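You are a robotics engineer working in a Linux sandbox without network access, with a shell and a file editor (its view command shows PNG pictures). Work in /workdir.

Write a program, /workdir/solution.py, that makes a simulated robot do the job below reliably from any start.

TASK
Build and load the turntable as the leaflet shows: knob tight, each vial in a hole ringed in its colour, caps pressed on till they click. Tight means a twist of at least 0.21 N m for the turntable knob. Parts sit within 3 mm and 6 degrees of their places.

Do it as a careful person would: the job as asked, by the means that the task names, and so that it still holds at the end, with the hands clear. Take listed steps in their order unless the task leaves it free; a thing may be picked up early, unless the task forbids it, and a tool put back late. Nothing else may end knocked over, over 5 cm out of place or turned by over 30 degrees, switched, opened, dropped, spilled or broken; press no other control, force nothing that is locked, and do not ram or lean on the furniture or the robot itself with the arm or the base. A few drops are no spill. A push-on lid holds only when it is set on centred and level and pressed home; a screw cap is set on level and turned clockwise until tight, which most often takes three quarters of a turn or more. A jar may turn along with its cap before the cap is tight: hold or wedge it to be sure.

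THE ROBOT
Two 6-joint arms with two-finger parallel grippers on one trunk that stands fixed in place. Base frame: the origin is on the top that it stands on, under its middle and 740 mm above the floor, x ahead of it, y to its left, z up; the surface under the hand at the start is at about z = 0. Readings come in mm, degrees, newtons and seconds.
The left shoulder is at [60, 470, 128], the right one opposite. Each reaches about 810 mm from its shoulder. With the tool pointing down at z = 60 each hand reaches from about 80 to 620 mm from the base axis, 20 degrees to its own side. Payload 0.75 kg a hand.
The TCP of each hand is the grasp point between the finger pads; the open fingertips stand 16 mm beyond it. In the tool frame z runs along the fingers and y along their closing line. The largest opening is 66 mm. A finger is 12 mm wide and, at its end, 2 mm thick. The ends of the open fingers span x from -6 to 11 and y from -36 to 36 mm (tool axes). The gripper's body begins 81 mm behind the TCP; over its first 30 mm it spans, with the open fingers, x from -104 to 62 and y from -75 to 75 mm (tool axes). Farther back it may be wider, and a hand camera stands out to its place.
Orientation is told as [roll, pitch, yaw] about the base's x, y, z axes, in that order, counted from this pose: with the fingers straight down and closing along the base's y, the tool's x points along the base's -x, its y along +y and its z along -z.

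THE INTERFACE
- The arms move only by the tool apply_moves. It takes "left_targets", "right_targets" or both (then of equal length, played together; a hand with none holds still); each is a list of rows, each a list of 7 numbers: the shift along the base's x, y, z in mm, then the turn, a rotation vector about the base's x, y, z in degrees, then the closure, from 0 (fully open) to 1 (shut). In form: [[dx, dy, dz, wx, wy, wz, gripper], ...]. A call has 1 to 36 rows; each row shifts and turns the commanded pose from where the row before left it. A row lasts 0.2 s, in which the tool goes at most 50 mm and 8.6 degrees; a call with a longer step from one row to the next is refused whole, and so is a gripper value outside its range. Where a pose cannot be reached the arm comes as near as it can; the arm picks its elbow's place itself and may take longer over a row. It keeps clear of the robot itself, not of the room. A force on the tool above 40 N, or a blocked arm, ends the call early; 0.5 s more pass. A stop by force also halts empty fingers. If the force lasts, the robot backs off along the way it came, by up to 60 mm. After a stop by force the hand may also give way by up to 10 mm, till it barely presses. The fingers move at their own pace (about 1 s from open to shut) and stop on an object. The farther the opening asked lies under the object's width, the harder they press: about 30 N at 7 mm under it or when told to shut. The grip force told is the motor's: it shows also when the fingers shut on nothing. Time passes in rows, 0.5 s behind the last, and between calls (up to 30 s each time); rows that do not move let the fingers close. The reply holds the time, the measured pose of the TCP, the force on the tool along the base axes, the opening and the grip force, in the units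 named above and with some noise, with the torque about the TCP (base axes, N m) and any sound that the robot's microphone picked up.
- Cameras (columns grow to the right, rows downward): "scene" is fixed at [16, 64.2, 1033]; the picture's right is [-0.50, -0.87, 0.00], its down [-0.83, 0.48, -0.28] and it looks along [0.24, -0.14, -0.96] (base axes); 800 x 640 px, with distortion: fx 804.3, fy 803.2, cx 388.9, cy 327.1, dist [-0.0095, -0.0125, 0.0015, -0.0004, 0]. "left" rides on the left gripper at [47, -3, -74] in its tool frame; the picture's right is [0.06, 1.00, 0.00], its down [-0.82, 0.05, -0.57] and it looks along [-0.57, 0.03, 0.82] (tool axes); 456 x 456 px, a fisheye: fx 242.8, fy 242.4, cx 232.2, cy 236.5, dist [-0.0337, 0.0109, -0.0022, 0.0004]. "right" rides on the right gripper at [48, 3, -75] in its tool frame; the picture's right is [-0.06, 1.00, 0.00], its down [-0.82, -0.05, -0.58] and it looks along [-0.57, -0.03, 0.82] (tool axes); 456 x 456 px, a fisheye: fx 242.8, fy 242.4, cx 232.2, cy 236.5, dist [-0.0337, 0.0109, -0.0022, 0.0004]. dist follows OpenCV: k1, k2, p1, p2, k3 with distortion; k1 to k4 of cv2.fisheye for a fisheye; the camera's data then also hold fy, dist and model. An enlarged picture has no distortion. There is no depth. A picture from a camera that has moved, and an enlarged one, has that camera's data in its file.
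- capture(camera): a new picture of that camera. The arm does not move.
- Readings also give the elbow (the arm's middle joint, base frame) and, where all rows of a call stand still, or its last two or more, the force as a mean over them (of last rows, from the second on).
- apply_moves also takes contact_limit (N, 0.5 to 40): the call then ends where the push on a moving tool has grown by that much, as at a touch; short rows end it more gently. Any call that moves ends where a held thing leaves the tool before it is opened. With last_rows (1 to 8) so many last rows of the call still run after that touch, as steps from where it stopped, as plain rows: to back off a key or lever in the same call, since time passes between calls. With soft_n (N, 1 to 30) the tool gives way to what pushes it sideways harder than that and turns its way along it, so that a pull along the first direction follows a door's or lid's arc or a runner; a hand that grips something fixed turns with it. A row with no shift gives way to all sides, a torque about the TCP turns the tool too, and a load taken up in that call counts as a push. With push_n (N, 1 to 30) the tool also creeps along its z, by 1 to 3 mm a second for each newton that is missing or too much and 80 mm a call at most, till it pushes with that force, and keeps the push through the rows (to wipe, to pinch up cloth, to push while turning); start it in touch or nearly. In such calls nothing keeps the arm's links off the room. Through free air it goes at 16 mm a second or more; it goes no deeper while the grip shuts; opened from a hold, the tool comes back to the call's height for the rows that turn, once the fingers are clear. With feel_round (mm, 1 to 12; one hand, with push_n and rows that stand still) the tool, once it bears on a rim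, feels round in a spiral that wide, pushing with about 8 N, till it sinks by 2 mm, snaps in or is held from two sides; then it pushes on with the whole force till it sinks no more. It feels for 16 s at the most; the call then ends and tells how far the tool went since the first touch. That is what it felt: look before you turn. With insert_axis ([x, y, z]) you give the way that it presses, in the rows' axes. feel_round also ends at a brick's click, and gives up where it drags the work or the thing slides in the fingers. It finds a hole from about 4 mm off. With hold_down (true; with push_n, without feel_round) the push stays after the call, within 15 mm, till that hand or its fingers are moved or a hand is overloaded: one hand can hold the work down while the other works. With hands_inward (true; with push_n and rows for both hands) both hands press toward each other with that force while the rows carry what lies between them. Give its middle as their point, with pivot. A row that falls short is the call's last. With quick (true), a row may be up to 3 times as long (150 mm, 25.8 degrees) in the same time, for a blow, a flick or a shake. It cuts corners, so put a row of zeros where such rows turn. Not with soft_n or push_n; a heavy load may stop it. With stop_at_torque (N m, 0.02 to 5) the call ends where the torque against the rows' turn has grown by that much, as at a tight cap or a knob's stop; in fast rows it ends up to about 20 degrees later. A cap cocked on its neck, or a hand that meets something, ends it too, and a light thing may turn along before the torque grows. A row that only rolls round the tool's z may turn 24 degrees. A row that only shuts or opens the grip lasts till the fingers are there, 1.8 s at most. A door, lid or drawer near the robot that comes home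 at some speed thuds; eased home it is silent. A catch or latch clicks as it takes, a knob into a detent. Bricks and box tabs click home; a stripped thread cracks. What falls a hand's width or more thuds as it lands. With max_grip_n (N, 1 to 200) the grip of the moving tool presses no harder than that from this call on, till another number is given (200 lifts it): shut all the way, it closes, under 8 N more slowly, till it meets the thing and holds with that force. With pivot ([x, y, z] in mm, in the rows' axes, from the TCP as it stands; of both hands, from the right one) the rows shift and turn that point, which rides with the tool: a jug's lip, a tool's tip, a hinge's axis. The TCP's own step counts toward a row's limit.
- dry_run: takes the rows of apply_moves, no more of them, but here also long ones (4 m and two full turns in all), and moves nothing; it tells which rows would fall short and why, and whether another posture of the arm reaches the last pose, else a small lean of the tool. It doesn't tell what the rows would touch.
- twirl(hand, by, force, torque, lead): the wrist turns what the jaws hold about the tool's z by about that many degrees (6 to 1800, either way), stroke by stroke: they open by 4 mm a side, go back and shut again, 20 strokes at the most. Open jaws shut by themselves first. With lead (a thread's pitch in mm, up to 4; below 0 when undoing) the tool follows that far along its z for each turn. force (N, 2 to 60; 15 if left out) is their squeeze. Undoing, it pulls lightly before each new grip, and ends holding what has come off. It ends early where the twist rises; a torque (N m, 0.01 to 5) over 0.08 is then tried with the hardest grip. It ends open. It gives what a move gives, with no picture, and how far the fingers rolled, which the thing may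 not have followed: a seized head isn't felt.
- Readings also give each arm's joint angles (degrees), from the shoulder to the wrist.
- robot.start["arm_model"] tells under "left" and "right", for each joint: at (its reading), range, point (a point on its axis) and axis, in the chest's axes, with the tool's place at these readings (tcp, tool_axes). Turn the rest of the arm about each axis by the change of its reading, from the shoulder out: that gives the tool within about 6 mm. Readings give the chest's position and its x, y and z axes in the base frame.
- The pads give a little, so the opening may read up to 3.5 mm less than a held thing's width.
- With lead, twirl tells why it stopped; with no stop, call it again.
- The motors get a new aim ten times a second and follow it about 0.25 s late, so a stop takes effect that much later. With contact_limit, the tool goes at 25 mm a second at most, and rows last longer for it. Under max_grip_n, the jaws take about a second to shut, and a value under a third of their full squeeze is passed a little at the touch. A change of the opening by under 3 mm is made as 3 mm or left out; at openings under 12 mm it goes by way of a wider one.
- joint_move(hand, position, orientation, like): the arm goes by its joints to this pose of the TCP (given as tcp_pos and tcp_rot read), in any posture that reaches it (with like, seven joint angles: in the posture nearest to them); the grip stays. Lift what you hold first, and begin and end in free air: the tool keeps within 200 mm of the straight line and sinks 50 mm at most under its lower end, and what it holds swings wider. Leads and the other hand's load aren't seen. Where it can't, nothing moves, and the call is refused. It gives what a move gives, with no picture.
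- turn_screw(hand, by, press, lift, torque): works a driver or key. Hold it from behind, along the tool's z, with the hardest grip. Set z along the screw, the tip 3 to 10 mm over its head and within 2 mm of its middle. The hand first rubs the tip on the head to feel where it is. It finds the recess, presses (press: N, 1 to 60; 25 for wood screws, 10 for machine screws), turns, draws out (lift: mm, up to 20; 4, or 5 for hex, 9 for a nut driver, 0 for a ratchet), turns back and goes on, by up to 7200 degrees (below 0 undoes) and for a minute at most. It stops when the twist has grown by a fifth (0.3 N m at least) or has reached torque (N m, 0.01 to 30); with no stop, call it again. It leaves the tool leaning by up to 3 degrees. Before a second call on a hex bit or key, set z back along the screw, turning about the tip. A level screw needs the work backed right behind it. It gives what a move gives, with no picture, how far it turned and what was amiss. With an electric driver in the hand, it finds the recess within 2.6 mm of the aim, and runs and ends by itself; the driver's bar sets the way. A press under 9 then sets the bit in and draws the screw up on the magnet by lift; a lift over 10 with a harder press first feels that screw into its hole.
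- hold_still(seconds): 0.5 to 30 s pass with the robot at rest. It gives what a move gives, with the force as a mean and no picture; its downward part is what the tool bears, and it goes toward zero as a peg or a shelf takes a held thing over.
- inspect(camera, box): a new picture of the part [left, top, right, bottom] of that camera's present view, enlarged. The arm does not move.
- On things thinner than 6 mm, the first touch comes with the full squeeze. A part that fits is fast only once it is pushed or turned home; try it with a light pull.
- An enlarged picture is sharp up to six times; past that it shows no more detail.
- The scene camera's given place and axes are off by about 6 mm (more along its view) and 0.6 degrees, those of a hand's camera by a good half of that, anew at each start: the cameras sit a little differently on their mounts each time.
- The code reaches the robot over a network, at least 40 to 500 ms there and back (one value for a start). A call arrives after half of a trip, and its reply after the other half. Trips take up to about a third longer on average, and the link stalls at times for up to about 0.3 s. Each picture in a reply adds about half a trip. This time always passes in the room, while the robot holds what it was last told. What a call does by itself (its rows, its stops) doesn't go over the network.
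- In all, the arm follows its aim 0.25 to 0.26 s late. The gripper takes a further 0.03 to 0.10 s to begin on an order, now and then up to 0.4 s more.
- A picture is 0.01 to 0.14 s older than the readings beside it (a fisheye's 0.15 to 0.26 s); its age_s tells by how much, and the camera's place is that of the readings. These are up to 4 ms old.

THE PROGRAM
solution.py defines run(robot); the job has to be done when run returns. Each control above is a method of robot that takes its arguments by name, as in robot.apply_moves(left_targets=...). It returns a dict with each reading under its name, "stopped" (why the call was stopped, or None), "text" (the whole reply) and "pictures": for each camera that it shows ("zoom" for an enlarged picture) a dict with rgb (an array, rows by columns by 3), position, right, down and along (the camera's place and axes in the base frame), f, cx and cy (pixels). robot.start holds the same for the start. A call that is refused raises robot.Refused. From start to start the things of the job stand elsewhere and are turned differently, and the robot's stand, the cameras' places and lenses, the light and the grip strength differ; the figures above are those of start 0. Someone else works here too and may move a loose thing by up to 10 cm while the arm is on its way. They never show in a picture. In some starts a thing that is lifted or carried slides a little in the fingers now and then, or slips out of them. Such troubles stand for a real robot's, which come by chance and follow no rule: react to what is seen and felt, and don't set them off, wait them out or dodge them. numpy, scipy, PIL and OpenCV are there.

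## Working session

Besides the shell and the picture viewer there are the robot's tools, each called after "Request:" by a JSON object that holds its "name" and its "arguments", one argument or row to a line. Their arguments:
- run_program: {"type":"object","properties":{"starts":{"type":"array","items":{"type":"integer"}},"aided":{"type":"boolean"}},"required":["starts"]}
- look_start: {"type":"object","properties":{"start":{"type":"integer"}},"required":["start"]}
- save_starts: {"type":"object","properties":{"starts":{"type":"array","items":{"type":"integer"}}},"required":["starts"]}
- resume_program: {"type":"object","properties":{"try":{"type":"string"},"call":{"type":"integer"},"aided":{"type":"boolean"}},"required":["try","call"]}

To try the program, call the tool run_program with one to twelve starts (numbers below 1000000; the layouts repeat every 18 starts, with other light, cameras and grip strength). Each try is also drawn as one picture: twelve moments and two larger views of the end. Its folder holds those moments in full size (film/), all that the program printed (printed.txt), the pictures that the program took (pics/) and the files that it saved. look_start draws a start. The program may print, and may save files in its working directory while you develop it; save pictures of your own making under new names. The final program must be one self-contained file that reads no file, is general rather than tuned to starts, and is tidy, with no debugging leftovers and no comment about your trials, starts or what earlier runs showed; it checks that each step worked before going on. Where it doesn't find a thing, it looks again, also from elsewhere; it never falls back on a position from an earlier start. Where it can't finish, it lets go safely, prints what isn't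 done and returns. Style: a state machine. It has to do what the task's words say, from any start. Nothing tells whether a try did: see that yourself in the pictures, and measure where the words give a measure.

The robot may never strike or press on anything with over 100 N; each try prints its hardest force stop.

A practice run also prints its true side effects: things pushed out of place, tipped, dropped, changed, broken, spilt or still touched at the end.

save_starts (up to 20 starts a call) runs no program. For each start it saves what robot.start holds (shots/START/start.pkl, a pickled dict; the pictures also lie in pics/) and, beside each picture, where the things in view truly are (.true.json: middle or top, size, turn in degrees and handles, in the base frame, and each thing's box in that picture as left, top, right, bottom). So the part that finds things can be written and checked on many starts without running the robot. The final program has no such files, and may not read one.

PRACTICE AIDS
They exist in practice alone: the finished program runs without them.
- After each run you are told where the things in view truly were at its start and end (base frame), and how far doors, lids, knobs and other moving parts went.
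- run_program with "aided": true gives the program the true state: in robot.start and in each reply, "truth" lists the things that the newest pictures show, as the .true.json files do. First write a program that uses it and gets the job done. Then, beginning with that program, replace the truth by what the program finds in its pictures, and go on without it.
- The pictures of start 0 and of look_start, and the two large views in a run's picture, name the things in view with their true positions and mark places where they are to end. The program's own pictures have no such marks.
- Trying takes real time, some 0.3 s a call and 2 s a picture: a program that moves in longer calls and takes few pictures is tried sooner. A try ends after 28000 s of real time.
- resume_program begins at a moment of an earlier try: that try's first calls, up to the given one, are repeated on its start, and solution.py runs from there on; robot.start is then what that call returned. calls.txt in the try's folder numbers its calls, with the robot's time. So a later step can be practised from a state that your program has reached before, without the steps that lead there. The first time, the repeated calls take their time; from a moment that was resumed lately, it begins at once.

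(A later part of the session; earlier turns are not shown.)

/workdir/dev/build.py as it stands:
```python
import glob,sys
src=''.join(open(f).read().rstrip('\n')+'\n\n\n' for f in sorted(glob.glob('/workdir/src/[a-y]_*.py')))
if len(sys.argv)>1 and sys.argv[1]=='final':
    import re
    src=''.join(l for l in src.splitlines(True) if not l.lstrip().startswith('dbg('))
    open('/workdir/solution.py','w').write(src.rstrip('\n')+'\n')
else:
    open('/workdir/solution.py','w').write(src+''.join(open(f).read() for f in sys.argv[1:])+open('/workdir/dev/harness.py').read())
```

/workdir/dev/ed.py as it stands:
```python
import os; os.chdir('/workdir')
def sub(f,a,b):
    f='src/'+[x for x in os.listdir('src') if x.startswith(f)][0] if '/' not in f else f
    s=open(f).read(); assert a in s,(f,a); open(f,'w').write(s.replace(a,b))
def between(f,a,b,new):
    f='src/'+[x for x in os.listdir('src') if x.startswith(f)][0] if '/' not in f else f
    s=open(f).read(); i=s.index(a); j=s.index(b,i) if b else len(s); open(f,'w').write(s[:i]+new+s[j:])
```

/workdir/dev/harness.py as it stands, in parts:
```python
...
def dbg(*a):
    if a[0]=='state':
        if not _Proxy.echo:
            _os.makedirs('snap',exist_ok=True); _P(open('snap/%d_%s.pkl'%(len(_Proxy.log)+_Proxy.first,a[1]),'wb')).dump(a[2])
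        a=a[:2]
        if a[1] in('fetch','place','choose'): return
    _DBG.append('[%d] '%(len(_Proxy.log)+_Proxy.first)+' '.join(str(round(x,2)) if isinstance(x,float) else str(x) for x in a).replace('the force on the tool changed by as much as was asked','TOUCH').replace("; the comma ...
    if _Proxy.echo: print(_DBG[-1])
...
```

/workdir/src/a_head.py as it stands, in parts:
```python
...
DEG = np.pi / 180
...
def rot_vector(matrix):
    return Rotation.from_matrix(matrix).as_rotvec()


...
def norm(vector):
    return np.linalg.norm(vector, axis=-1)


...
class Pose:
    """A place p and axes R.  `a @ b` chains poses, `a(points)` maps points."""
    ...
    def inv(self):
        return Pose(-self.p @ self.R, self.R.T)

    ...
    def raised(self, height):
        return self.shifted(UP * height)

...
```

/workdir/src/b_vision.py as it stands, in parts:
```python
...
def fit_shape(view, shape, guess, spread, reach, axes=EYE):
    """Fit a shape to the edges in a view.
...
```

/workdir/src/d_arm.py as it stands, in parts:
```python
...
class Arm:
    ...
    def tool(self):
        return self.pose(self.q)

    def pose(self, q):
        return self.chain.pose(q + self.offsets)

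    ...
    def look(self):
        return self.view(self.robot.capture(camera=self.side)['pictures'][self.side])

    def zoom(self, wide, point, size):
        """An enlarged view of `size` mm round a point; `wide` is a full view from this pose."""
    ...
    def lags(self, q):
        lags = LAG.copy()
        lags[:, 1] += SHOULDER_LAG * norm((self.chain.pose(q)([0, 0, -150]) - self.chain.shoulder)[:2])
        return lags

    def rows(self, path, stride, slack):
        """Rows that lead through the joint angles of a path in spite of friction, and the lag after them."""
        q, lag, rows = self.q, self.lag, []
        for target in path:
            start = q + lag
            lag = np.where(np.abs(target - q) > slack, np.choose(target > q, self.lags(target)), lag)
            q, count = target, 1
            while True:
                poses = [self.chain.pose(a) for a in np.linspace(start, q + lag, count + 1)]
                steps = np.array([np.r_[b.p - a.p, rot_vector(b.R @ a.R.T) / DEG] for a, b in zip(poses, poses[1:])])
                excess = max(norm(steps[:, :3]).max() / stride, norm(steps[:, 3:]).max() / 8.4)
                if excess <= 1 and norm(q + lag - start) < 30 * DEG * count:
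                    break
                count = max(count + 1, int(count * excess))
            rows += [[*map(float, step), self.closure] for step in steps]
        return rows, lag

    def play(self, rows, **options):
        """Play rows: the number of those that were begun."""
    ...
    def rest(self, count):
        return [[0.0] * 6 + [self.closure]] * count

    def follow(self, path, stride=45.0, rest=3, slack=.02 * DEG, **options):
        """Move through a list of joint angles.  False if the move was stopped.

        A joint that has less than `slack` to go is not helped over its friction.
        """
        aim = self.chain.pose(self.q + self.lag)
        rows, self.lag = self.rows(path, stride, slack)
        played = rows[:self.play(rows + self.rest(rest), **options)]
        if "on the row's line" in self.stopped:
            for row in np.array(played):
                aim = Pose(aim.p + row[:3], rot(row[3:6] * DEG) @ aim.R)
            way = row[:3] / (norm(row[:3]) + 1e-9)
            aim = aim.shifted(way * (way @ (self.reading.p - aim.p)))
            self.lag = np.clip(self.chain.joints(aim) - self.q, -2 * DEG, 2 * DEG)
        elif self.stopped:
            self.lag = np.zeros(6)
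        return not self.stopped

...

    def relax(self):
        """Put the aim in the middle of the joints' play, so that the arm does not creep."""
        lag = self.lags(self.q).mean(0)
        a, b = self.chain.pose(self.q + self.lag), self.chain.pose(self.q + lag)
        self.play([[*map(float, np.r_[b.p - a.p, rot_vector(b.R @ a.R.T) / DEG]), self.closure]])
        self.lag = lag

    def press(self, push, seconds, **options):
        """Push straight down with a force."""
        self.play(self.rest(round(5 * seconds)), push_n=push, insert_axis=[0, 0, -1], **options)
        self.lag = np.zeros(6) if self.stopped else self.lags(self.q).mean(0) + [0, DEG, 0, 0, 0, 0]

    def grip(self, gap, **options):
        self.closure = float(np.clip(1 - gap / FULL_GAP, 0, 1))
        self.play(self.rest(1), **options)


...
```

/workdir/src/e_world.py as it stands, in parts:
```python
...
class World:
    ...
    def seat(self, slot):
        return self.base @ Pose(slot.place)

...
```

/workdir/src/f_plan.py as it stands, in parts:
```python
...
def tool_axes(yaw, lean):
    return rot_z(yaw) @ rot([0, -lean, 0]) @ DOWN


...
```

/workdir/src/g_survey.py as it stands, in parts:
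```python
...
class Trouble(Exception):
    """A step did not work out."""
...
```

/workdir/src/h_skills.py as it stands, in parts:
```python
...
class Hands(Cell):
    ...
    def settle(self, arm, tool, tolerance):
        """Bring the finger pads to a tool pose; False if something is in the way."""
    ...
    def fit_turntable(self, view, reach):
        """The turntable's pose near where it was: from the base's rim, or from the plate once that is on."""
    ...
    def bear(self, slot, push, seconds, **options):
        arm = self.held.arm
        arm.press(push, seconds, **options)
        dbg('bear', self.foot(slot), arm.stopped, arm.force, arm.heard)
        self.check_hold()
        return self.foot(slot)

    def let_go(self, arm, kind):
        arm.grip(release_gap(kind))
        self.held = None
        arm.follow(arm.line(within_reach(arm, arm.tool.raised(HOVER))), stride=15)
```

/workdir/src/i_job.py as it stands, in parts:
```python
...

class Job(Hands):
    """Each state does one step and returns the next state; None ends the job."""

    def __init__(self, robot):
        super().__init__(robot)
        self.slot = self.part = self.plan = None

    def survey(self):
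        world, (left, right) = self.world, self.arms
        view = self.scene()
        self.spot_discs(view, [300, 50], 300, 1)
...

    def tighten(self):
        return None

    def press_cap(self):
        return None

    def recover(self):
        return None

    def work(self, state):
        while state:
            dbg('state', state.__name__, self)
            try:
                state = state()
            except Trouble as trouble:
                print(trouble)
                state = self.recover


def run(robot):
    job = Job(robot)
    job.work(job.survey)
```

View /workdir/v/a.png

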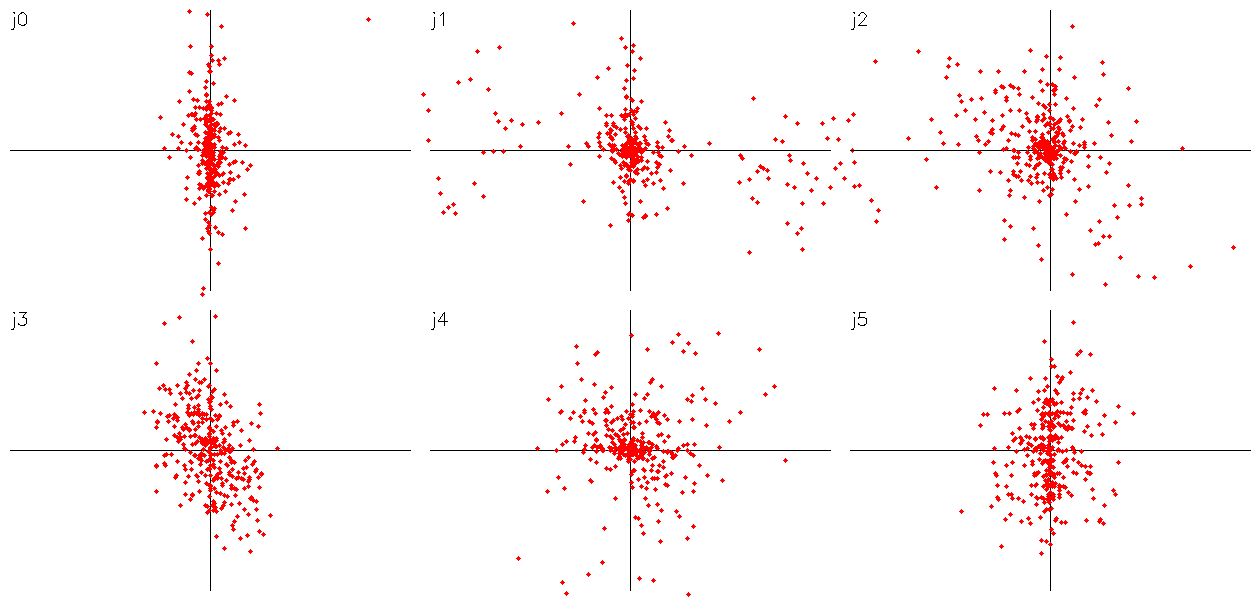

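```bash
cd /workdir/dev && sed -n '/== knob/,$p' ../runs/016_start0/dbg.txt | head -14; python3 - <<'E'
from ed import *
between('d','    def relax(self','    def press(self','''    def relax(self, weight=0.0):
        """Aim the joints at the middle of their play, so that the arm does not creep; the shoulder `weight` lower."""
        lag = self.lags(self.q).mean(0) + [0, weight, 0, 0, 0, 0]
        a, b = self.chain.pose(self.q + self.lag), self.chain.pose(self.q + lag)
        self.play([[*map(float, np.r_[b.p - a.p, rot_vector(b.R @ a.R.T) / DEG]), self.closure]])
        self.lag = lag

    def roll(self, angle, step=8 * DEG, **options):
        """Turn the last joint to an angle; a larger one is clockwise as seen from behind the hand."""
        angles = np.linspace(self.q[5], angle, 2 + int(abs(angle - self.q[5]) / step))[1:]
        return self.follow([np.r_[self.q[:5], a] for a in angles], rest=1, **options)

''')
sub('d','def rows(self, path, stride, slack):','def rows(self, path, stride):')
sub('d','> slack,','> .02 * DEG,')
sub('d','''rest=3, slack=.02 * DEG, **options):
        """Move through a list of joint angles.  False if the move was stopped.

        A joint that has less than `slack` to go is not helped over its friction.
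        """''','''rest=3, **options):
        """Move through a list of joint angles.  False if the move was stopped."""''')
sub('d','self.rows(path, stride, slack)','self.rows(path, stride)')
E
cd .. ; cat > dev/e9.py <<'E'
RESUME='/workdir/runs/016_start0/snap/175_tighten.pkl'
def resumed(job,name):
    arm=job.held.arm; w=job.world; slot=job.slot; hold=job.held.pose
    def say(n): dbg(n,arm.q[5]/DEG,w.seat(slot).inv(arm.tool([0,0,16])),arm.force,'T %.2f %.2f %.2f'%tuple(arm.torque),arm.gap,arm.stopped,arm.heard)
    z=8.5; say('start'); job.held=None
    for k in range(12):
        arm.relax(.6*DEG); q=arm.q[5]
        free=arm.roll(138*DEG,stop_at_torque=.15); say('stroke'); z-=(arm.q[5]-q)/2/np.pi*1.25
        if not free: break
        arm.relax(); arm.grip(44); arm.roll(-138*DEG); say('back')
        v=arm.look(); f=job.fit_turntable(v,3); w.base=f.pose
        g=w.seat(slot).raised(max(0,z)); tool=Pose(g([0,0,22]),tool_axes(np.arctan2(-arm.tool.R[0,1],arm.tool.R[1,1]),0))
        if norm((arm.tool.p-tool.p)*[1,1,.4])>1.1: job.settle(arm,tool,1)
        arm.grip(0)
    for k in range(9):
        ax=arm.reading.R[:,2]
        arm.play(arm.rest(3)+[[0.,0.,0.,*map(float,ax*.4),1.]]*5+arm.rest(2),push_n=14,insert_axis=[0,0,-1]); say('tight')
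        if arm.torque[2]>.95: break
    arm.grip(44); job.fit_turntable(arm.look(),5)
E
python3 dev/build.py dev/e9.py
```

```text
[155] == knob right 0.0 0.0 [221.8  75.9  -0.0]
[159] locate knob [-0.5  0.2  0.8] 0.54 80
[162] settle [ 1.0 -0.9 -3.7]
[163] settle [1.4 1.1 3.8]
[164] settle [-0.8 -0.3 -1.3]
[165] gripped 30.5 30.1
[168] turntable [-0.3  1.4  0.6] [ 0.2 -0.0 -0.4] 0.77 264
[171] hold [-0.9 -0.0  1.2] [-0.5  0.6  0.0] 0.73 70
[171] turntable [-0.0 -0.3  0.0] [-0.2 -0.1  0.1] 0.88 181
[171] align [3.3 2.4] 2.07 18.8
[172] align [0.1 0.6] 0.33 7.89
[173] align [-0.3  0.0] 0.22 4.26
[174] entry [-0.3  0.4  8.7]  [ -6.5 -10.0   4.5]
[175] bear [-0.3  0.4  8.7]  [-4.6 -8.9  5.5] 
```

Request:
{"name": "resume_program", "arguments": {
  "try": "016_start0",
  "call": 175
}}

```text
start 0: the program ran to its end; ended at 592 s after 88 calls; force stops 0; side effects: none; picture: runs/019_start0/film.png
truly, at the start (base frame, mm): turntable base middle [352.0, -14.0, 35.0], turned -102.0 degrees; brass spacer middle [212.0, 227.0, 8.0], turned -121.0 degrees; brass spacer middle [219.0, 154.0, 8.0], turned -11.0 degrees; brass spacer middle [89.0, -3.0, 8.0], turned -9.0 degrees; hole plate middle [357.0, 211.0, 9.0], turned 168.0 degrees; blue banded vial middle [481.0, -348.0, 23.0], turned -125.0 degrees; orange banded vial middle [186.0, -111.0, 23.0], turned -65.0 degrees; green banded vial middle [99.0, -313.0, 23.0], turned 150.0 degrees; orange banded vial middle [187.0, -183.0, 23.0], turned 112.0 degrees; green banded vial middle [255.0, -219.0, 23.0], turned 102.0 degrees; blue banded vial middle [203.0, -375.0, 23.0], turned 137.0 degrees; turntable knob middle [211.0, 77.0, 8.0], turned 159.0 degrees; snap cap middle [224.0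, -268.0, 6.0], turned -34.0 degrees; snap cap middle [143.0, -297.0, 6.0], turned -138.0 degrees; snap cap middle [322.0, -450.0, 6.0], turned -2.0 degrees; snap cap middle [63.0, -65.0, 6.0], turned -33.0 degrees
truly, at the end (base frame, mm): turntable base middle [352.0, -15.0, 35.0], turned -102.0 degrees; hole plate middle [352.0, -14.0, 49.0], turned -103.0 degrees; blue banded vial middle [481.0, -348.0, 23.0], turned -125.0 degrees; orange banded vial middle [186.0, -111.0, 23.0], turned -65.0 degrees; green banded vial middle [99.0, -313.0, 23.0], turned 150.0 degrees; orange banded vial middle [187.0, -183.0, 23.0], turned 112.0 degrees; green banded vial middle [255.0, -219.0, 23.0], turned 102.0 degrees; blue banded vial middle [203.0, -375.0, 23.0], turned 137.0 degrees; turntable knob middle [352.0, -15.0, 66.0], turned 123.0 degrees; snap cap middle [224.0, -268.0, 6.0], turned -34.0 degrees; snap cap middle [143.0, -297.0, 6.0], turned -138.0 degrees; snap cap middle [322.0, -450.0, 6.0], turned -2.0 degrees; snap cap middle [63.0, -65.0, 6.0], turned -33.0 degrees; snap cap middle [197.0, 12.0, 6.0], turned -129.0 degrees; black indicator electrode middle [321.0, 460.0, 56.0], turned -90.0 degrees; gas inlet tube middle [321.0, 420.0, 54.0], turned -90.0 degrees
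calls 88 real 101
```

```bash
cd /workdir && cut -c1-160 runs/019_start0/dbg.txt
```

```text
[175] start -7.04 [-0.2  0.7  9.2] [-4.6 -8.9  5.5] T -0.01 -0.05 -0.03 30.2  
[177] stroke 137.84 [-0.2  0.6  8.3] [-1.0 -3.1  0.9] T -0.09 0.07 0.05 30.0  
[180] back -137.73 [-1.4 -1.8 12.0] [1.8 3.4 0.5] T -0.10 0.02 0.00 44.0  
[181] turntable [-0.3  0.2  0.2] [-0.1  0.1 -0.0] 0.82 201
[182] settle [-0.6 -0.6 -4.4]
[183] settle [ 0.1 -0.8 -0.1]
[186] stroke 137.67 [-0.4  1.0 13.3] [1.3 0.8 3.8] T -0.19 0.23 0.02 30.8  
[189] back -137.52 [-0.3 -0.4 16.8] [2.3 3.4 1.1] T -0.09 0.02 -0.01 43.8  
[190] turntable [-0.1  0.1  0.1] [0.0 0.0 0.0] 0.83 212
[191] settle [-1.8 -0.1 -3.7]
[192] settle [-0.4 -0.8 -0.3]
[195] stroke 137.59 [-1.0  1.1 12.3] [-1.9 -2.4 -0.2] T -0.04 0.17 0.03 29.5  
[198] back -137.67 [-1.7  0.3 14.5] [0.6 0.7 0.3] T 0.04 0.01 -0.03 44.5  
[199] turntable [ 0.1 -0.2 -0.1] [-0.1 -0.0 -0.0] 0.81 210
[200] settle [-0.7 -1.1 -1.2]
[201] settle [0.5 1.1 1.0]
[202] settle [-1.4  0.9  0.3]
[203] settle [-0.7 -0.8 -0.7]
[206] stroke 137.56 [-0.8  1.3 10.7] [-2.7 -4.3  0.8] T 0.14 0.11 0.04 30.6  
[209] back -137.59 [-1.2  1.2 13.5] [-2.0 -2.5 -1.5] T 0.07 -0.04 0.02 43.6  
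[210] turntable [0.2 0.1 0.1] [0.0 0.0 0.0] 0.81 209
[211] settle [ 0.0  0.5 -1.8]
[212] settle [ 0.2 -0.3  0.9]
[215] stroke 137.65 [ 0.0 -0.8 12.1] [2.5 3.7 5.1] T -0.20 0.09 0.06 30.0  
[218] back -137.88 [ 1.4 -0.5 10.8] [1.5 2.9 0.4] T -0.04 0.03 -0.02 44.0  
[219] turntable [-0.2  0.1 -0.1] [-0.0 -0.0 -0.0] 0.78 210
[220] settle [0.2 0.1 1.6]
[223] stroke 137.73 [-0.3  0.8 10.6] [1.7 1.3 5.5] T -0.10 0.28 0.05 29.6  
[226] back -137.77 [-1.5  0.3 10.8] [3.1 4.0 0.3] T -0.10 0.07 0.02 43.6  
[227] turntable [-0.1 -0.3  0.1] [0.0 0.0 0.0] 0.85 199
[228] settle [0.2 0.5 1.6]
[229] settle [-0.4 -0.0  0.9]
[232] stroke 137.48 [-1.1  2.1  7.4] [-1.9 -3.8 -0.5] T 0.15 -0.27 0.03 30.8  
[235] back -137.5 [1.1 0.0 9.3] [2.2 2.3 1.5] T -0.09 0.07 -0.02 43.8  
[236] turntable [ 0.1  0.0 -0.1] [-0.0 -0.0  0.0] 0.82 206
[237] settle [-0.4  1.6  0.7]
[238] settle [-0.5 -1.4 -1.5]
[239] settle [ 0.9 -0.4  0.7]
[242] stroke 137.74 [ 0.5 -1.8  8.3] [0.3 0.3 0.2] T 0.14 0.18 0.04 29.5  
[245] back -137.6 [0.1 0.7 9.8] [0.1 0.6 0.7] T 0.01 0.01 -0.03 44.5  
[246] turntable [-0.1 -0.2  0.1] [ 0.0  0.0 -0.0] 0.84 205
[247] settle [ 0.8  0.6 -2.1]
[248] settle [ 0.5 -1.2 -1.1]
[249] settle [-0.7 -0.5 -0.5]
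[252] stroke -29.89 [-0.6  0.3  6.6] [-0.5  0.0  1.1] T -0.07 0.02 -0.16 30.7 stopped in row 15: the torque grew by the amount asked 
[253] tight -30.27 [-0.6  0.2  6.4] [-3.4 -6.3 18.0] T -0.20 0.24 0.13 30.6  
[254] tight -28.69 [-0.6  0.1  6.5] [-4.3 -7.2 16.6] T -0.20 0.15 0.21 30.6  
[255] tight -26.78 [-0.6  0.1  6.5] [-4.0 -6.6 16.0] T -0.17 0.10 0.24 30.6  
[256] tight -25.08 [-0.6  0.1  6.4] [-2.9 -3.9 16.2] T -0.23 0.14 0.26 30.7  
[257] tight -23.28 [-0.7 -0.1  6.4] [-4.6 -7.8  9.6] T 0.06 0.00 0.34 30.7  
[258] tight -21.25 [-0.8 -0.2  6.2] [-4.8 -7.8 14.7] T -0.10 0.11 0.36 30.7  
[259] tight -19.44 [-0.5 -0.4  6.2] [-3.9 -6.0 16.2] T -0.19 0.05 0.34 30.7  
[260] tight -17.02 [-0.6 -0.7  6.1] [-4.1 -6.5 17.4] T -0.22 0.06 0.29 30.8  
[261] tight -14.51 [-0.7 -1.1  5.4] [-2.0 -5.0 18.9] T -0.21 0.09 0.22 30.9  
[263] turntable [0.3 0.3 0.3] [ 0.1  0.1 -0.3] 0.91 199
```

```bash
cd /workdir/dev && python3 - <<'E'
from ed import *
between('i','    def tighten(','    def recover(','''    def tighten(self):
        slot, arm = self.slot, self.plan.arm
        self.held = None
        for _ in range(14):
            arm.relax(.6 * DEG)
            runs_free = arm.roll(STROKE, stop_at_torque=.15)
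            twist = 0 if runs_free else self.twist(arm)
            arm.relax()
            arm.grip(44)
            if runs_free:
                arm.roll(-STROKE)
            height = self.knob_height(arm, slot)
            dbg('knob', height, twist, arm.stopped)
            if twist > TIGHT and height < 2:
                self.let_go(arm, 'knob')
                slot.filled = True
                return self.choose
            yaw = np.arctan2(-arm.tool.R[0, 1], arm.tool.R[1, 1])
            tool = Pose(self.world.seat(slot)([0, 0, max(height, 0) + 22]), tool_axes(yaw, 0))
            if norm((arm.tool.p - tool.p) * [1, 1, .4]) > 1.3:
                self.settle(arm, tool, 1.2)
            arm.grip(0)
        raise Trouble('the knob does not get tight')

    def twist(self, arm):
        """Turn the knob on slowly, pressing the turntable onto the table so that it stays: the highest twist."""
        highest = 0
        for _ in range(10):
            rows = arm.rest(2) + [[0.0, 0.0, 0.0, *map(float, arm.reading.R[:, 2] * .6), arm.closure]] * 5 + arm.rest(2)
            arm.press(14, rows=rows)
            highest = max(highest, arm.torque[2])
            dbg('twist %.2f' % arm.torque[2], arm.stopped, arm.heard)
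            if highest > TIGHT + .1:
                break
        return highest

    def knob_height(self, arm, slot):
        wide = arm.look()
        fit = self.fit_turntable(wide, 3)
        if fit.share > .6:
            self.world.base = fit.pose
        guess = self.world.seat(slot).raised(4)
        fit = fit_shape(arm.zoom(wide, guess([0, 0, 10]), 60), knob_shape, guess, [.3, .3, 5, .3, .3, .01], 3.5)
        dbg('knob fit', self.world.seat(slot).inv(fit.pose.p), fit.share)
        return self.world.seat(slot).inv(fit.pose.p)[2]

    def press_cap(self):
        slot, arm = self.slot, self.plan.arm
        for push in (10, 16, 22, 28):
            self.bear(slot, push, 2)
            if 'click' in arm.heard:
                break
        self.let_go(arm, 'cap')
        slot.filled = True
        return self.choose

''')
sub('i','''

class Job''','''STROKE = 138 * DEG                      # the wrist turns the knob from minus this angle to plus
TIGHT = .26                             # N m as read: the 0.21 asked for, and the wrist's own friction


class Job''')
between('d','    def press(self','    def grip(self','''    def press(self, push, rows, **options):
        """Play rows while pushing straight down with a force."""
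        self.play(rows, push_n=push, insert_axis=[0, 0, -1], **options)
        self.lag = np.zeros(6) if self.stopped else self.lags(self.q).mean(0) + [0, DEG, 0, 0, 0, 0]

''')
sub('h','arm.press(push, seconds, **options)','arm.press(push, arm.rest(round(5 * seconds)), **options)')
E
cd ..; echo "RESUME='/workdir/runs/016_start0/snap/175_tighten.pkl'" > dev/r.py; python3 dev/build.py dev/r.py
```

```text
(no output)
```

Request:
{"name": "resume_program", "arguments": {
  "try": "016_start0",
  "call": 175
}}

```text
start 0: the program ran to its end; ended at 1121 s after 369 calls; force stops 1, the hardest at 40 N; side effects: none; picture: runs/020_start0/film.png
truly, at the start (base frame, mm): turntable base middle [352.0, -14.0, 35.0], turned -102.0 degrees; brass spacer middle [212.0, 227.0, 8.0], turned -121.0 degrees; brass spacer middle [219.0, 154.0, 8.0], turned -11.0 degrees; brass spacer middle [89.0, -3.0, 8.0], turned -9.0 degrees; hole plate middle [357.0, 211.0, 9.0], turned 168.0 degrees; blue banded vial middle [481.0, -348.0, 23.0], turned -125.0 degrees; orange banded vial middle [186.0, -111.0, 23.0], turned -65.0 degrees; green banded vial middle [99.0, -313.0, 23.0], turned 150.0 degrees; orange banded vial middle [187.0, -183.0, 23.0], turned 112.0 degrees; green banded vial middle [255.0, -219.0, 23.0], turned 102.0 degrees; blue banded vial middle [203.0, -375.0, 23.0], turned 137.0 degrees; turntable knob middle [211.0, 77.0, 8.0], turned 159.0 degrees; snap cap middle [224.0, -268.0, 6.0], turned -34.0 degrees; snap cap middle [143.0, -297.0, 6.0], turned -138.0 degrees; snap cap middle [322.0, -450.0, 6.0], turned -2.0 degrees; snap cap middle [63.0, -65.0, 6.0], turned -33.0 degrees
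truly, at the end (base frame, mm): turntable base middle [352.0, -14.0, 35.0], turned -102.0 degrees; brass spacer middle [334.0, -42.0, 32.0], turned -23.0 degrees; hole plate middle [352.0, -13.0, 49.0], turned -102.0 degrees; blue banded vial middle [291.0, 0.0, 47.0], turned -81.0 degrees; orange banded vial middle [299.0, -47.0, 47.0], turned -71.0 degrees; green banded vial middle [412.0, -27.0, 47.0], turned 55.0 degrees; orange banded vial middle [386.0, -64.0, 47.0], turned 94.0 degrees; green banded vial middle [339.0, -73.0, 47.0], turned 125.0 degrees; blue banded vial middle [403.0, 20.0, 47.0], turned 155.0 degrees; turntable knob middle [352.0, -14.0, 66.0], turned 126.0 degrees; snap cap middle [339.0, -73.0, 67.0], turned -20.0 degrees; snap cap middle [386.0, -64.0, 67.0], turned -156.0 degrees; snap cap middle [403.0, 20.0, 67.0], turned 28.0 degrees; snap cap middle [299.0, -47.0, 67.0], turned -53.0 degrees; snap cap middle [291.0, 0.0, 67.0], turned -144.0 degrees; snap cap middle [412.0, -27.0, 67.0], turned 24.0 degrees
calls 369 real 316
```

```bash
cd /workdir && grep -v -E "settle|align" runs/020_start0/dbg.txt | cut -c1-130
```

```text
[175] state tighten
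[181] turntable [-0.3  0.1  0.2] [-0.0  0.1  0.0] 0.8 202
[182] knob fit [-0.5  0.7  7.6] 0.68
[182] knob 7.59 0 
[191] turntable [-0.2  0.2  0.2] [ 0.0 -0.0 -0.0] 0.79 212
[192] knob fit [-0.4  0.8  6.6] 0.7
[192] knob 6.56 0 
[202] turntable [ 0.2 -0.4 -0.1] [ 0.0 -0.0  0.0] 0.83 211
[203] knob fit [-0.5  0.7  5.9] 0.66
[203] knob 5.87 0 
[212] turntable [ 0.0  0.2 -0.0] [-0.1  0.0 -0.1] 0.79 206
[213] knob fit [-0.4  0.9  4.8] 0.59
[213] knob 4.84 0 
[220] turntable [ 0.1 -0.1  0.1] [-0.0 -0.0  0.0] 0.82 210
[221] knob fit [-0.5  0.8  3.9] 0.59
[221] knob 3.94 0 
[230] turntable [-0.0  0.1 -0.5] [-0.0  0.0 -0.0] 0.85 207
[231] knob fit [-0.4  0.9  2.8] 0.56
[231] knob 2.8 0 
[238] turntable [0.1 0.0 0.2] [ 0.0 -0.0  0.0] 0.89 209
[239] knob fit [-0.5  0.8  1.9] 0.54
[239] knob 1.87 0 
[249] turntable [-0.1  0.0  0.1] [ 0.0  0.0 -0.0] 0.85 198
[250] knob fit [-0.4  0.8  1.0] 0.51
[250] knob 0.95 0 
[254] twist 0.19  
[255] twist 0.23  
[256] twist 0.24  
[257] twist 0.32  
[258] twist 0.18  
[259] twist 0.14  
[260] twist 0.15  
[261] twist 0.09  
[262] twist -0.04  
[263] twist 0.21  
[266] turntable [0.2 0.1 0.0] [ 0.2  0.0 -0.1] 0.88 212
[267] knob fit [-0.3  0.6  0.3] 0.41
[267] knob 0.3 0.32 
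[269] == vial in hole 1 right 0.0 0.0 [ 489.4 -352.1   -0.0]
[272] locate blue [-0.2  0.4  0.8] 0.54 57
[278] gripped 18.7 29.8
[281] turntable [0.0 0.2 0.5] [ 0.2 -0.0 -0.0] 0.74 254
[284] hold [0.3 0.0 1.1] [ 0.1 -1.6 -0.0] 0.79 38
[284] turntable [0.5 0.0 0.3] [ 0.2 -0.0  0.0] 0.82 147
[287] entry [ 1.1 -0.1 15.5]  [-2.3 -4.6 -0.9]
[288] bear [ 0.2 -0.7  1.4]  [-0.9 -5.4  7.3] 
[290] == vial in hole 2 right 0.0 0.0 [ 195.2 -112.0   -0.0]
[293] locate orange [0.0 0.5 0.3] 0.7 57
[297] gripped 18.9 30.0
[300] turntable [-0.3  0.1  0.9] [ 0.4  0.2 -0.1] 0.78 245
[303] hold [-0.5  0.2  1.5] [ 0.2 -1.5  0.0] 0.77 39
[303] turntable [ 0.3 -0.2 -0.3] [-0.3 -0.0  0.1] 0.78 117
[307] entry [ 0.1  0.9 18.0]  [-2.0 -2.7  0.1]
[308] bear [ 0.3 -0.4  1.4]  [-2.2 -2.4  4.9] 
[310] == vial in hole 3 right 0.0 0.01 [ 264.6 -220.7   -0.0]
[313] locate green [-0.1  0.5  0.6] 0.8 56
[317] gripped 19.1 30.3
[320] turntable [-0.7  0.1  1.1] [ 0.3  0.2 -0.1] 0.77 236
[323] hold [-0.5  0.1  0.9] [ 0.2 -1.5 -0.0] 0.82 39
[323] turntable [ 0.3 -0.0 -0.0] [-0.1  0.0  0.1] 0.91 76
[328] entry [ 0.2 -0.4 19.9]  [-0.8  0.0  1.1]
[329] bear [ 0.2 -0.6  0.9]  [-2.4 -3.1  4.5] 
[331] == vial in hole 4 right 0.0 0.0 [ 196.4 -184.0   -0.0]
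[334] locate orange [0.0 0.5 0.2] 0.68 57
[340] gripped 18.8 29.7
[343] turntable [ 0.0 -0.2  1.4] [ 0.3  0.3 -0.1] 0.74 223
[346] hold [-0.2 -0.0  1.7] [-0.1 -1.5 -0.0] 0.8 40
[346] turntable [ 0.0 -0.1 -0.1] [-0.2 -0.1  0.1] 0.87 125
[350] entry [ 0.6  1.2 19.1]  [-1.5 -2.7  0.7]
[351] bear [-0.2 -0.6  0.9]  [-0.8 -1.1  5.7] 
[353] == vial in hole 5 right 10.0 0.79 [ 105.9 -313.7   -0.0]
[356] locate green [-0.2  0.5 -0.3] 0.53 58
[360] gripped 18.8 30.1
[363] turntable [-0.0 -0.2  0.8] [-0.0  0.1  0.1] 0.77 207
[366] hold [-0.5  0.1  2.3] [-0.1 -2.1  0.0] 0.88 41
[366] turntable [ 0.2 -0.1  0.2] [-0.4  0.1 -0.2] 0.85 137
[369] entry [ 0.1  0.7 13.7]  [-4.2 -3.9 -0.9]
[370] bear [-0.4 -1.0  1.7]  [1.4 2.3 7.7] 
[372] == vial in hole 6 right 10.0 0.34 [ 211.6 -376.4   -0.0]
[375] locate blue [-0.6 -0.1  0.7] 0.55 58
[379] gripped 18.8 29.8
[382] turntable [-0.3 -0.2  1.6] [-0.2  0.3  0.1] 0.75 188
[385] hold [0.2 0.0 1.5] [-0.1 -2.1  0.0] 0.85 39
[385] turntable [0.0 0.3 0.1] [-0.2 -0.1  0.0] 0.79 151
[389] entry [-0.2 -1.0 17.1]  [-4.3 -6.6 -0.7]
[390] bear [-0.7 -0.2  1.4]  [ 0.1 -0.8  9.9] 
[392] == cap in hole 1 right 0.0 0.0 [207.7  11.8  -0.0]
[395] locate cap [-0.4 -0.2  1.9] 0.92 40
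[401] gripped 18.9 30.2
[404] turntable [-0.1  0.1  2.2] [ 0.0  0.1 -0.0] 0.75 200
[407] hold [-1.2  0.1  1.6] [0.4 0.9 0.0] 1.0 40
[407] turntable [ 0.9 -0.1 -1.3] [-0.3 -0.2  0.0] 0.88 126
[412] entry [-0.1  0.0  9.2]  [-0.4 -1.5 -0.2]
[413] bear [-0.1 -0.9  3.2]  [-1.4 -3.0  4.5] 
[413] state press_cap
[414] bear [-0.3 -2.2  3.1]  [ 0.4  0.2 10.4] 
[415] bear [-0.9 -4.2  2.1]  [-1.0  0.7 16.3] snap
[416] bear [-1.9 -7.5 -1.7]  [ 0.1  0.2 19.7] 
[417] bear [ -2.4 -10.3  -7.5]  [ 0.4  0.0 31.2] 
[419] == cap in hole 2 right 10.0 0.25 [ 72.1 -64.0  -0.0]
[422] locate cap [-0.3 -0.4  1.7] 0.82 40
[428] gripped 19.2 29.8
[431] turntable [-0.4  0.0  2.0] [-0.0  0.2 -0.0] 0.75 204
[434] hold [-0.8  0.1  0.6] [-0.0 -0.1 -0.0] 1.0 40
[434] turntable [-0.1  0.0 -1.4] [-0.2 -0.0  0.1] 0.87 104
[438] entry [-0.4  0.4  7.7]  [-0.2  0.8  0.8]
[439] bear [0.1 0.7 2.5]  [-1.0 -0.1  4.2] 
[439] state press_cap
[440] bear [-0.4 -1.4  2.1]  [-0.3 -0.2 11.8] 
[441] bear [-0.7 -2.5  1.9]  [-2.1 -3.4 16.4] 
[442] bear [-2.0 -7.2 -3.3]  [-0.9 -3.7 23.2] snap
[443] bear [-2.5 -9.1 -4.4]  [-2.5 -3.1 28.6] 
[445] == cap in hole 3 right 0.0 0.0 [ 232.5 -269.5   -0.0]
[448] locate cap [-0.4  0.0  1.7] 0.85 40
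[452] gripped 19.1 30.2
[455] turntable [-0.1  0.1  1.4] [-0.1  0.1 -0.3] 0.72 203
[458] hold [-1.0  0.1  0.9] [-0.1  0.4 -0.0] 0.95 40
[458] turntable [ 0.0 -0.1 -0.5] [-0.0 -0.0  0.1] 0.87 89
[461] entry [0.4 0.7 6.4]  [-0.3 -1.1  0.9]
[462] bear [0.2 0.3 2.8]  [0.0 0.3 3.6] 
[462] state press_cap
[463] bear [-0.4 -1.3  2.3]  [ 1.4  0.0 11.3] 
[464] bear [-0.7 -2.0  1.1]  [-1.0 -1.8 15.4] snap
[465] bear [-1.5 -3.5 -3.5]  [-2.7 -3.2 21.9] 
[466] bear [-1.8 -3.9 -6.0]  [-1.7 -4.2 29.0] 
[468] == cap in hole 4 right 0.0 0.0 [ 151.0 -298.3   -0.0]
[471] locate cap [-0.4  0.2  1.4] 0.78 40
[475] gripped 18.8 29.8
[478] turntable [-0.1 -0.1  2.0] [-0.0  0.2  0.0] 0.75 204
[481] hold [-1.0  0.1  1.2] [-0.0  0.4 -0.0] 1.0 40
[481] turntable [ 0.2  0.2 -0.8] [-0.1 -0.1  0.1] 0.84 130
[484] entry [1.1 0.4 4.7]  [0.1 0.0 0.6]
[485] bear [1.7 0.6 2.8]  [-0.8 -2.0  2.4] 
[485] state press_cap
[486] bear [ 0.1 -1.0  2.7]  [-0.8 -2.2 10.8] 
[487] bear [-0.2 -1.5  1.3]  [-1.2 -1.4 15.4] snap
[488] bear [-1.4 -3.6 -5.2]  [-1.3 -2.3 22.1] 
[489] bear [-1.6 -4.0 -7.4]  [-3.6 -5.0 27.0] 
[491] == cap in hole 5 right 10.0 0.26 [ 284.0 -434.1   -0.0]
[494] locate cap [-0.6  0.2  1.9] 0.92 40
[498] gripped 19.2 29.9
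[501] turntable [ 0.0 -0.1  1.7] [-0.0  0.2  0.1] 0.66 203
[504] hold [-0.6  0.0  0.3] [-0.2 -0.2 -0.0] 1.0 40
[504] turntable [-0.1 -0.3 -0.3] [-0.2  0.0  0.2] 0.83 178
[512] entry [-0.4 -0.7  9.9]  [-0.1 -0.7  0.6]
[513] bear [0.1 0.5 2.5]  [-1.9 -1.2  2.5] 
[513] state press_cap
[514] bear [-1.0 -1.8  2.2]  [-2.7 -3.0  8.9] 
[515] bear [-2.1 -3.8  1.9]  [-0.2 -0.6 16.5] 
[516] bear [-4.5 -7.8 -4.1]  [-0.1  1.0 24.0] snap
[517] bear [-4.9 -9.4 -5.0]  [-1.2 -0.6 28.6] 
[519] == cap in hole 6 right 19.0 0.92 [ 329.4 -452.4   -0.0]
[522] locate cap [-0.7  0.3  1.8] 0.98 40
[526] gripped 19.4 29.9
[529] turntable [0.3 0.2 0.7] [-0.2  0.2 -0.2] 0.74 203
[532] hold [-0.8  0.1  0.3] [-0.0 -0.6 -0.0] 1.0 40
[532] turntable [-0.2 -0.0  0.8] [-0.1 -0.0  0.1] 0.81 118
[537] entry [0.4 2.7 3.9]  [-1.5 -2.2 -0.7]
[538] bear [-0.2  0.5  1.9]  [-0.7 -1.0  7.3] 
[538] state press_cap
[539] bear [-1.1 -1.0  1.8]  [-0.4  0.1 11.4] 
[540] bear [-1.0 -1.8  0.9]  [-0.8 -2.1 16.0] snap
[541] bear [-2.8 -5.0 -4.4]  [-2.9 -3.0 21.8] 
[542] bear [ -3.5  -8.1 -12.5]  [-4.1 -5.3 27.2] 
```

```bash
cd /workdir; ls; wc -l src/*.py dev/*.py
```

```text
dev
mont.py
pics
runs
shots
solution.py
src
start0
v
   128 src/a_head.py
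   454 src/b_vision.py
    59 src/c_chain.py
   223 src/d_arm.py
   138 src/e_world.py
   116 src/f_plan.py
   110 src/g_survey.py
   209 src/h_skills.py
   143 src/i_job.py
     8 dev/build.py
    15 dev/calls.py
    90 dev/core0.py
    13 dev/e1.py
    31 dev/e2.py
    27 dev/e3.py
    19 dev/e4.py
    24 dev/e5.py
    16 dev/e6.py
    61 dev/e7.py
    14 dev/e8.py
    19 dev/e9.py
     7 dev/ed.py
    14 dev/fits.py
    45 dev/harness.py
    22 dev/lib.py
    23 dev/m1.py
    28 dev/m2.py
    26 dev/m3.py
    35 dev/m4.py
     1 dev/r.py
    42 dev/replay.py
     5 dev/sh.py
    16 dev/t1.py
    18 dev/t10.py
    18 dev/t11.py
    36 dev/t12.py
    18 dev/t13.py
    33 dev/t14.py
    13 dev/t2.py
    15 dev/t3.py
    26 dev/t4.py
    31 dev/t5.py
    13 dev/t6.py
    15 dev/t7.py
    12 dev/t8.py
    29 dev/t9.py
    61 dev/vis0.py
  2519 total
```

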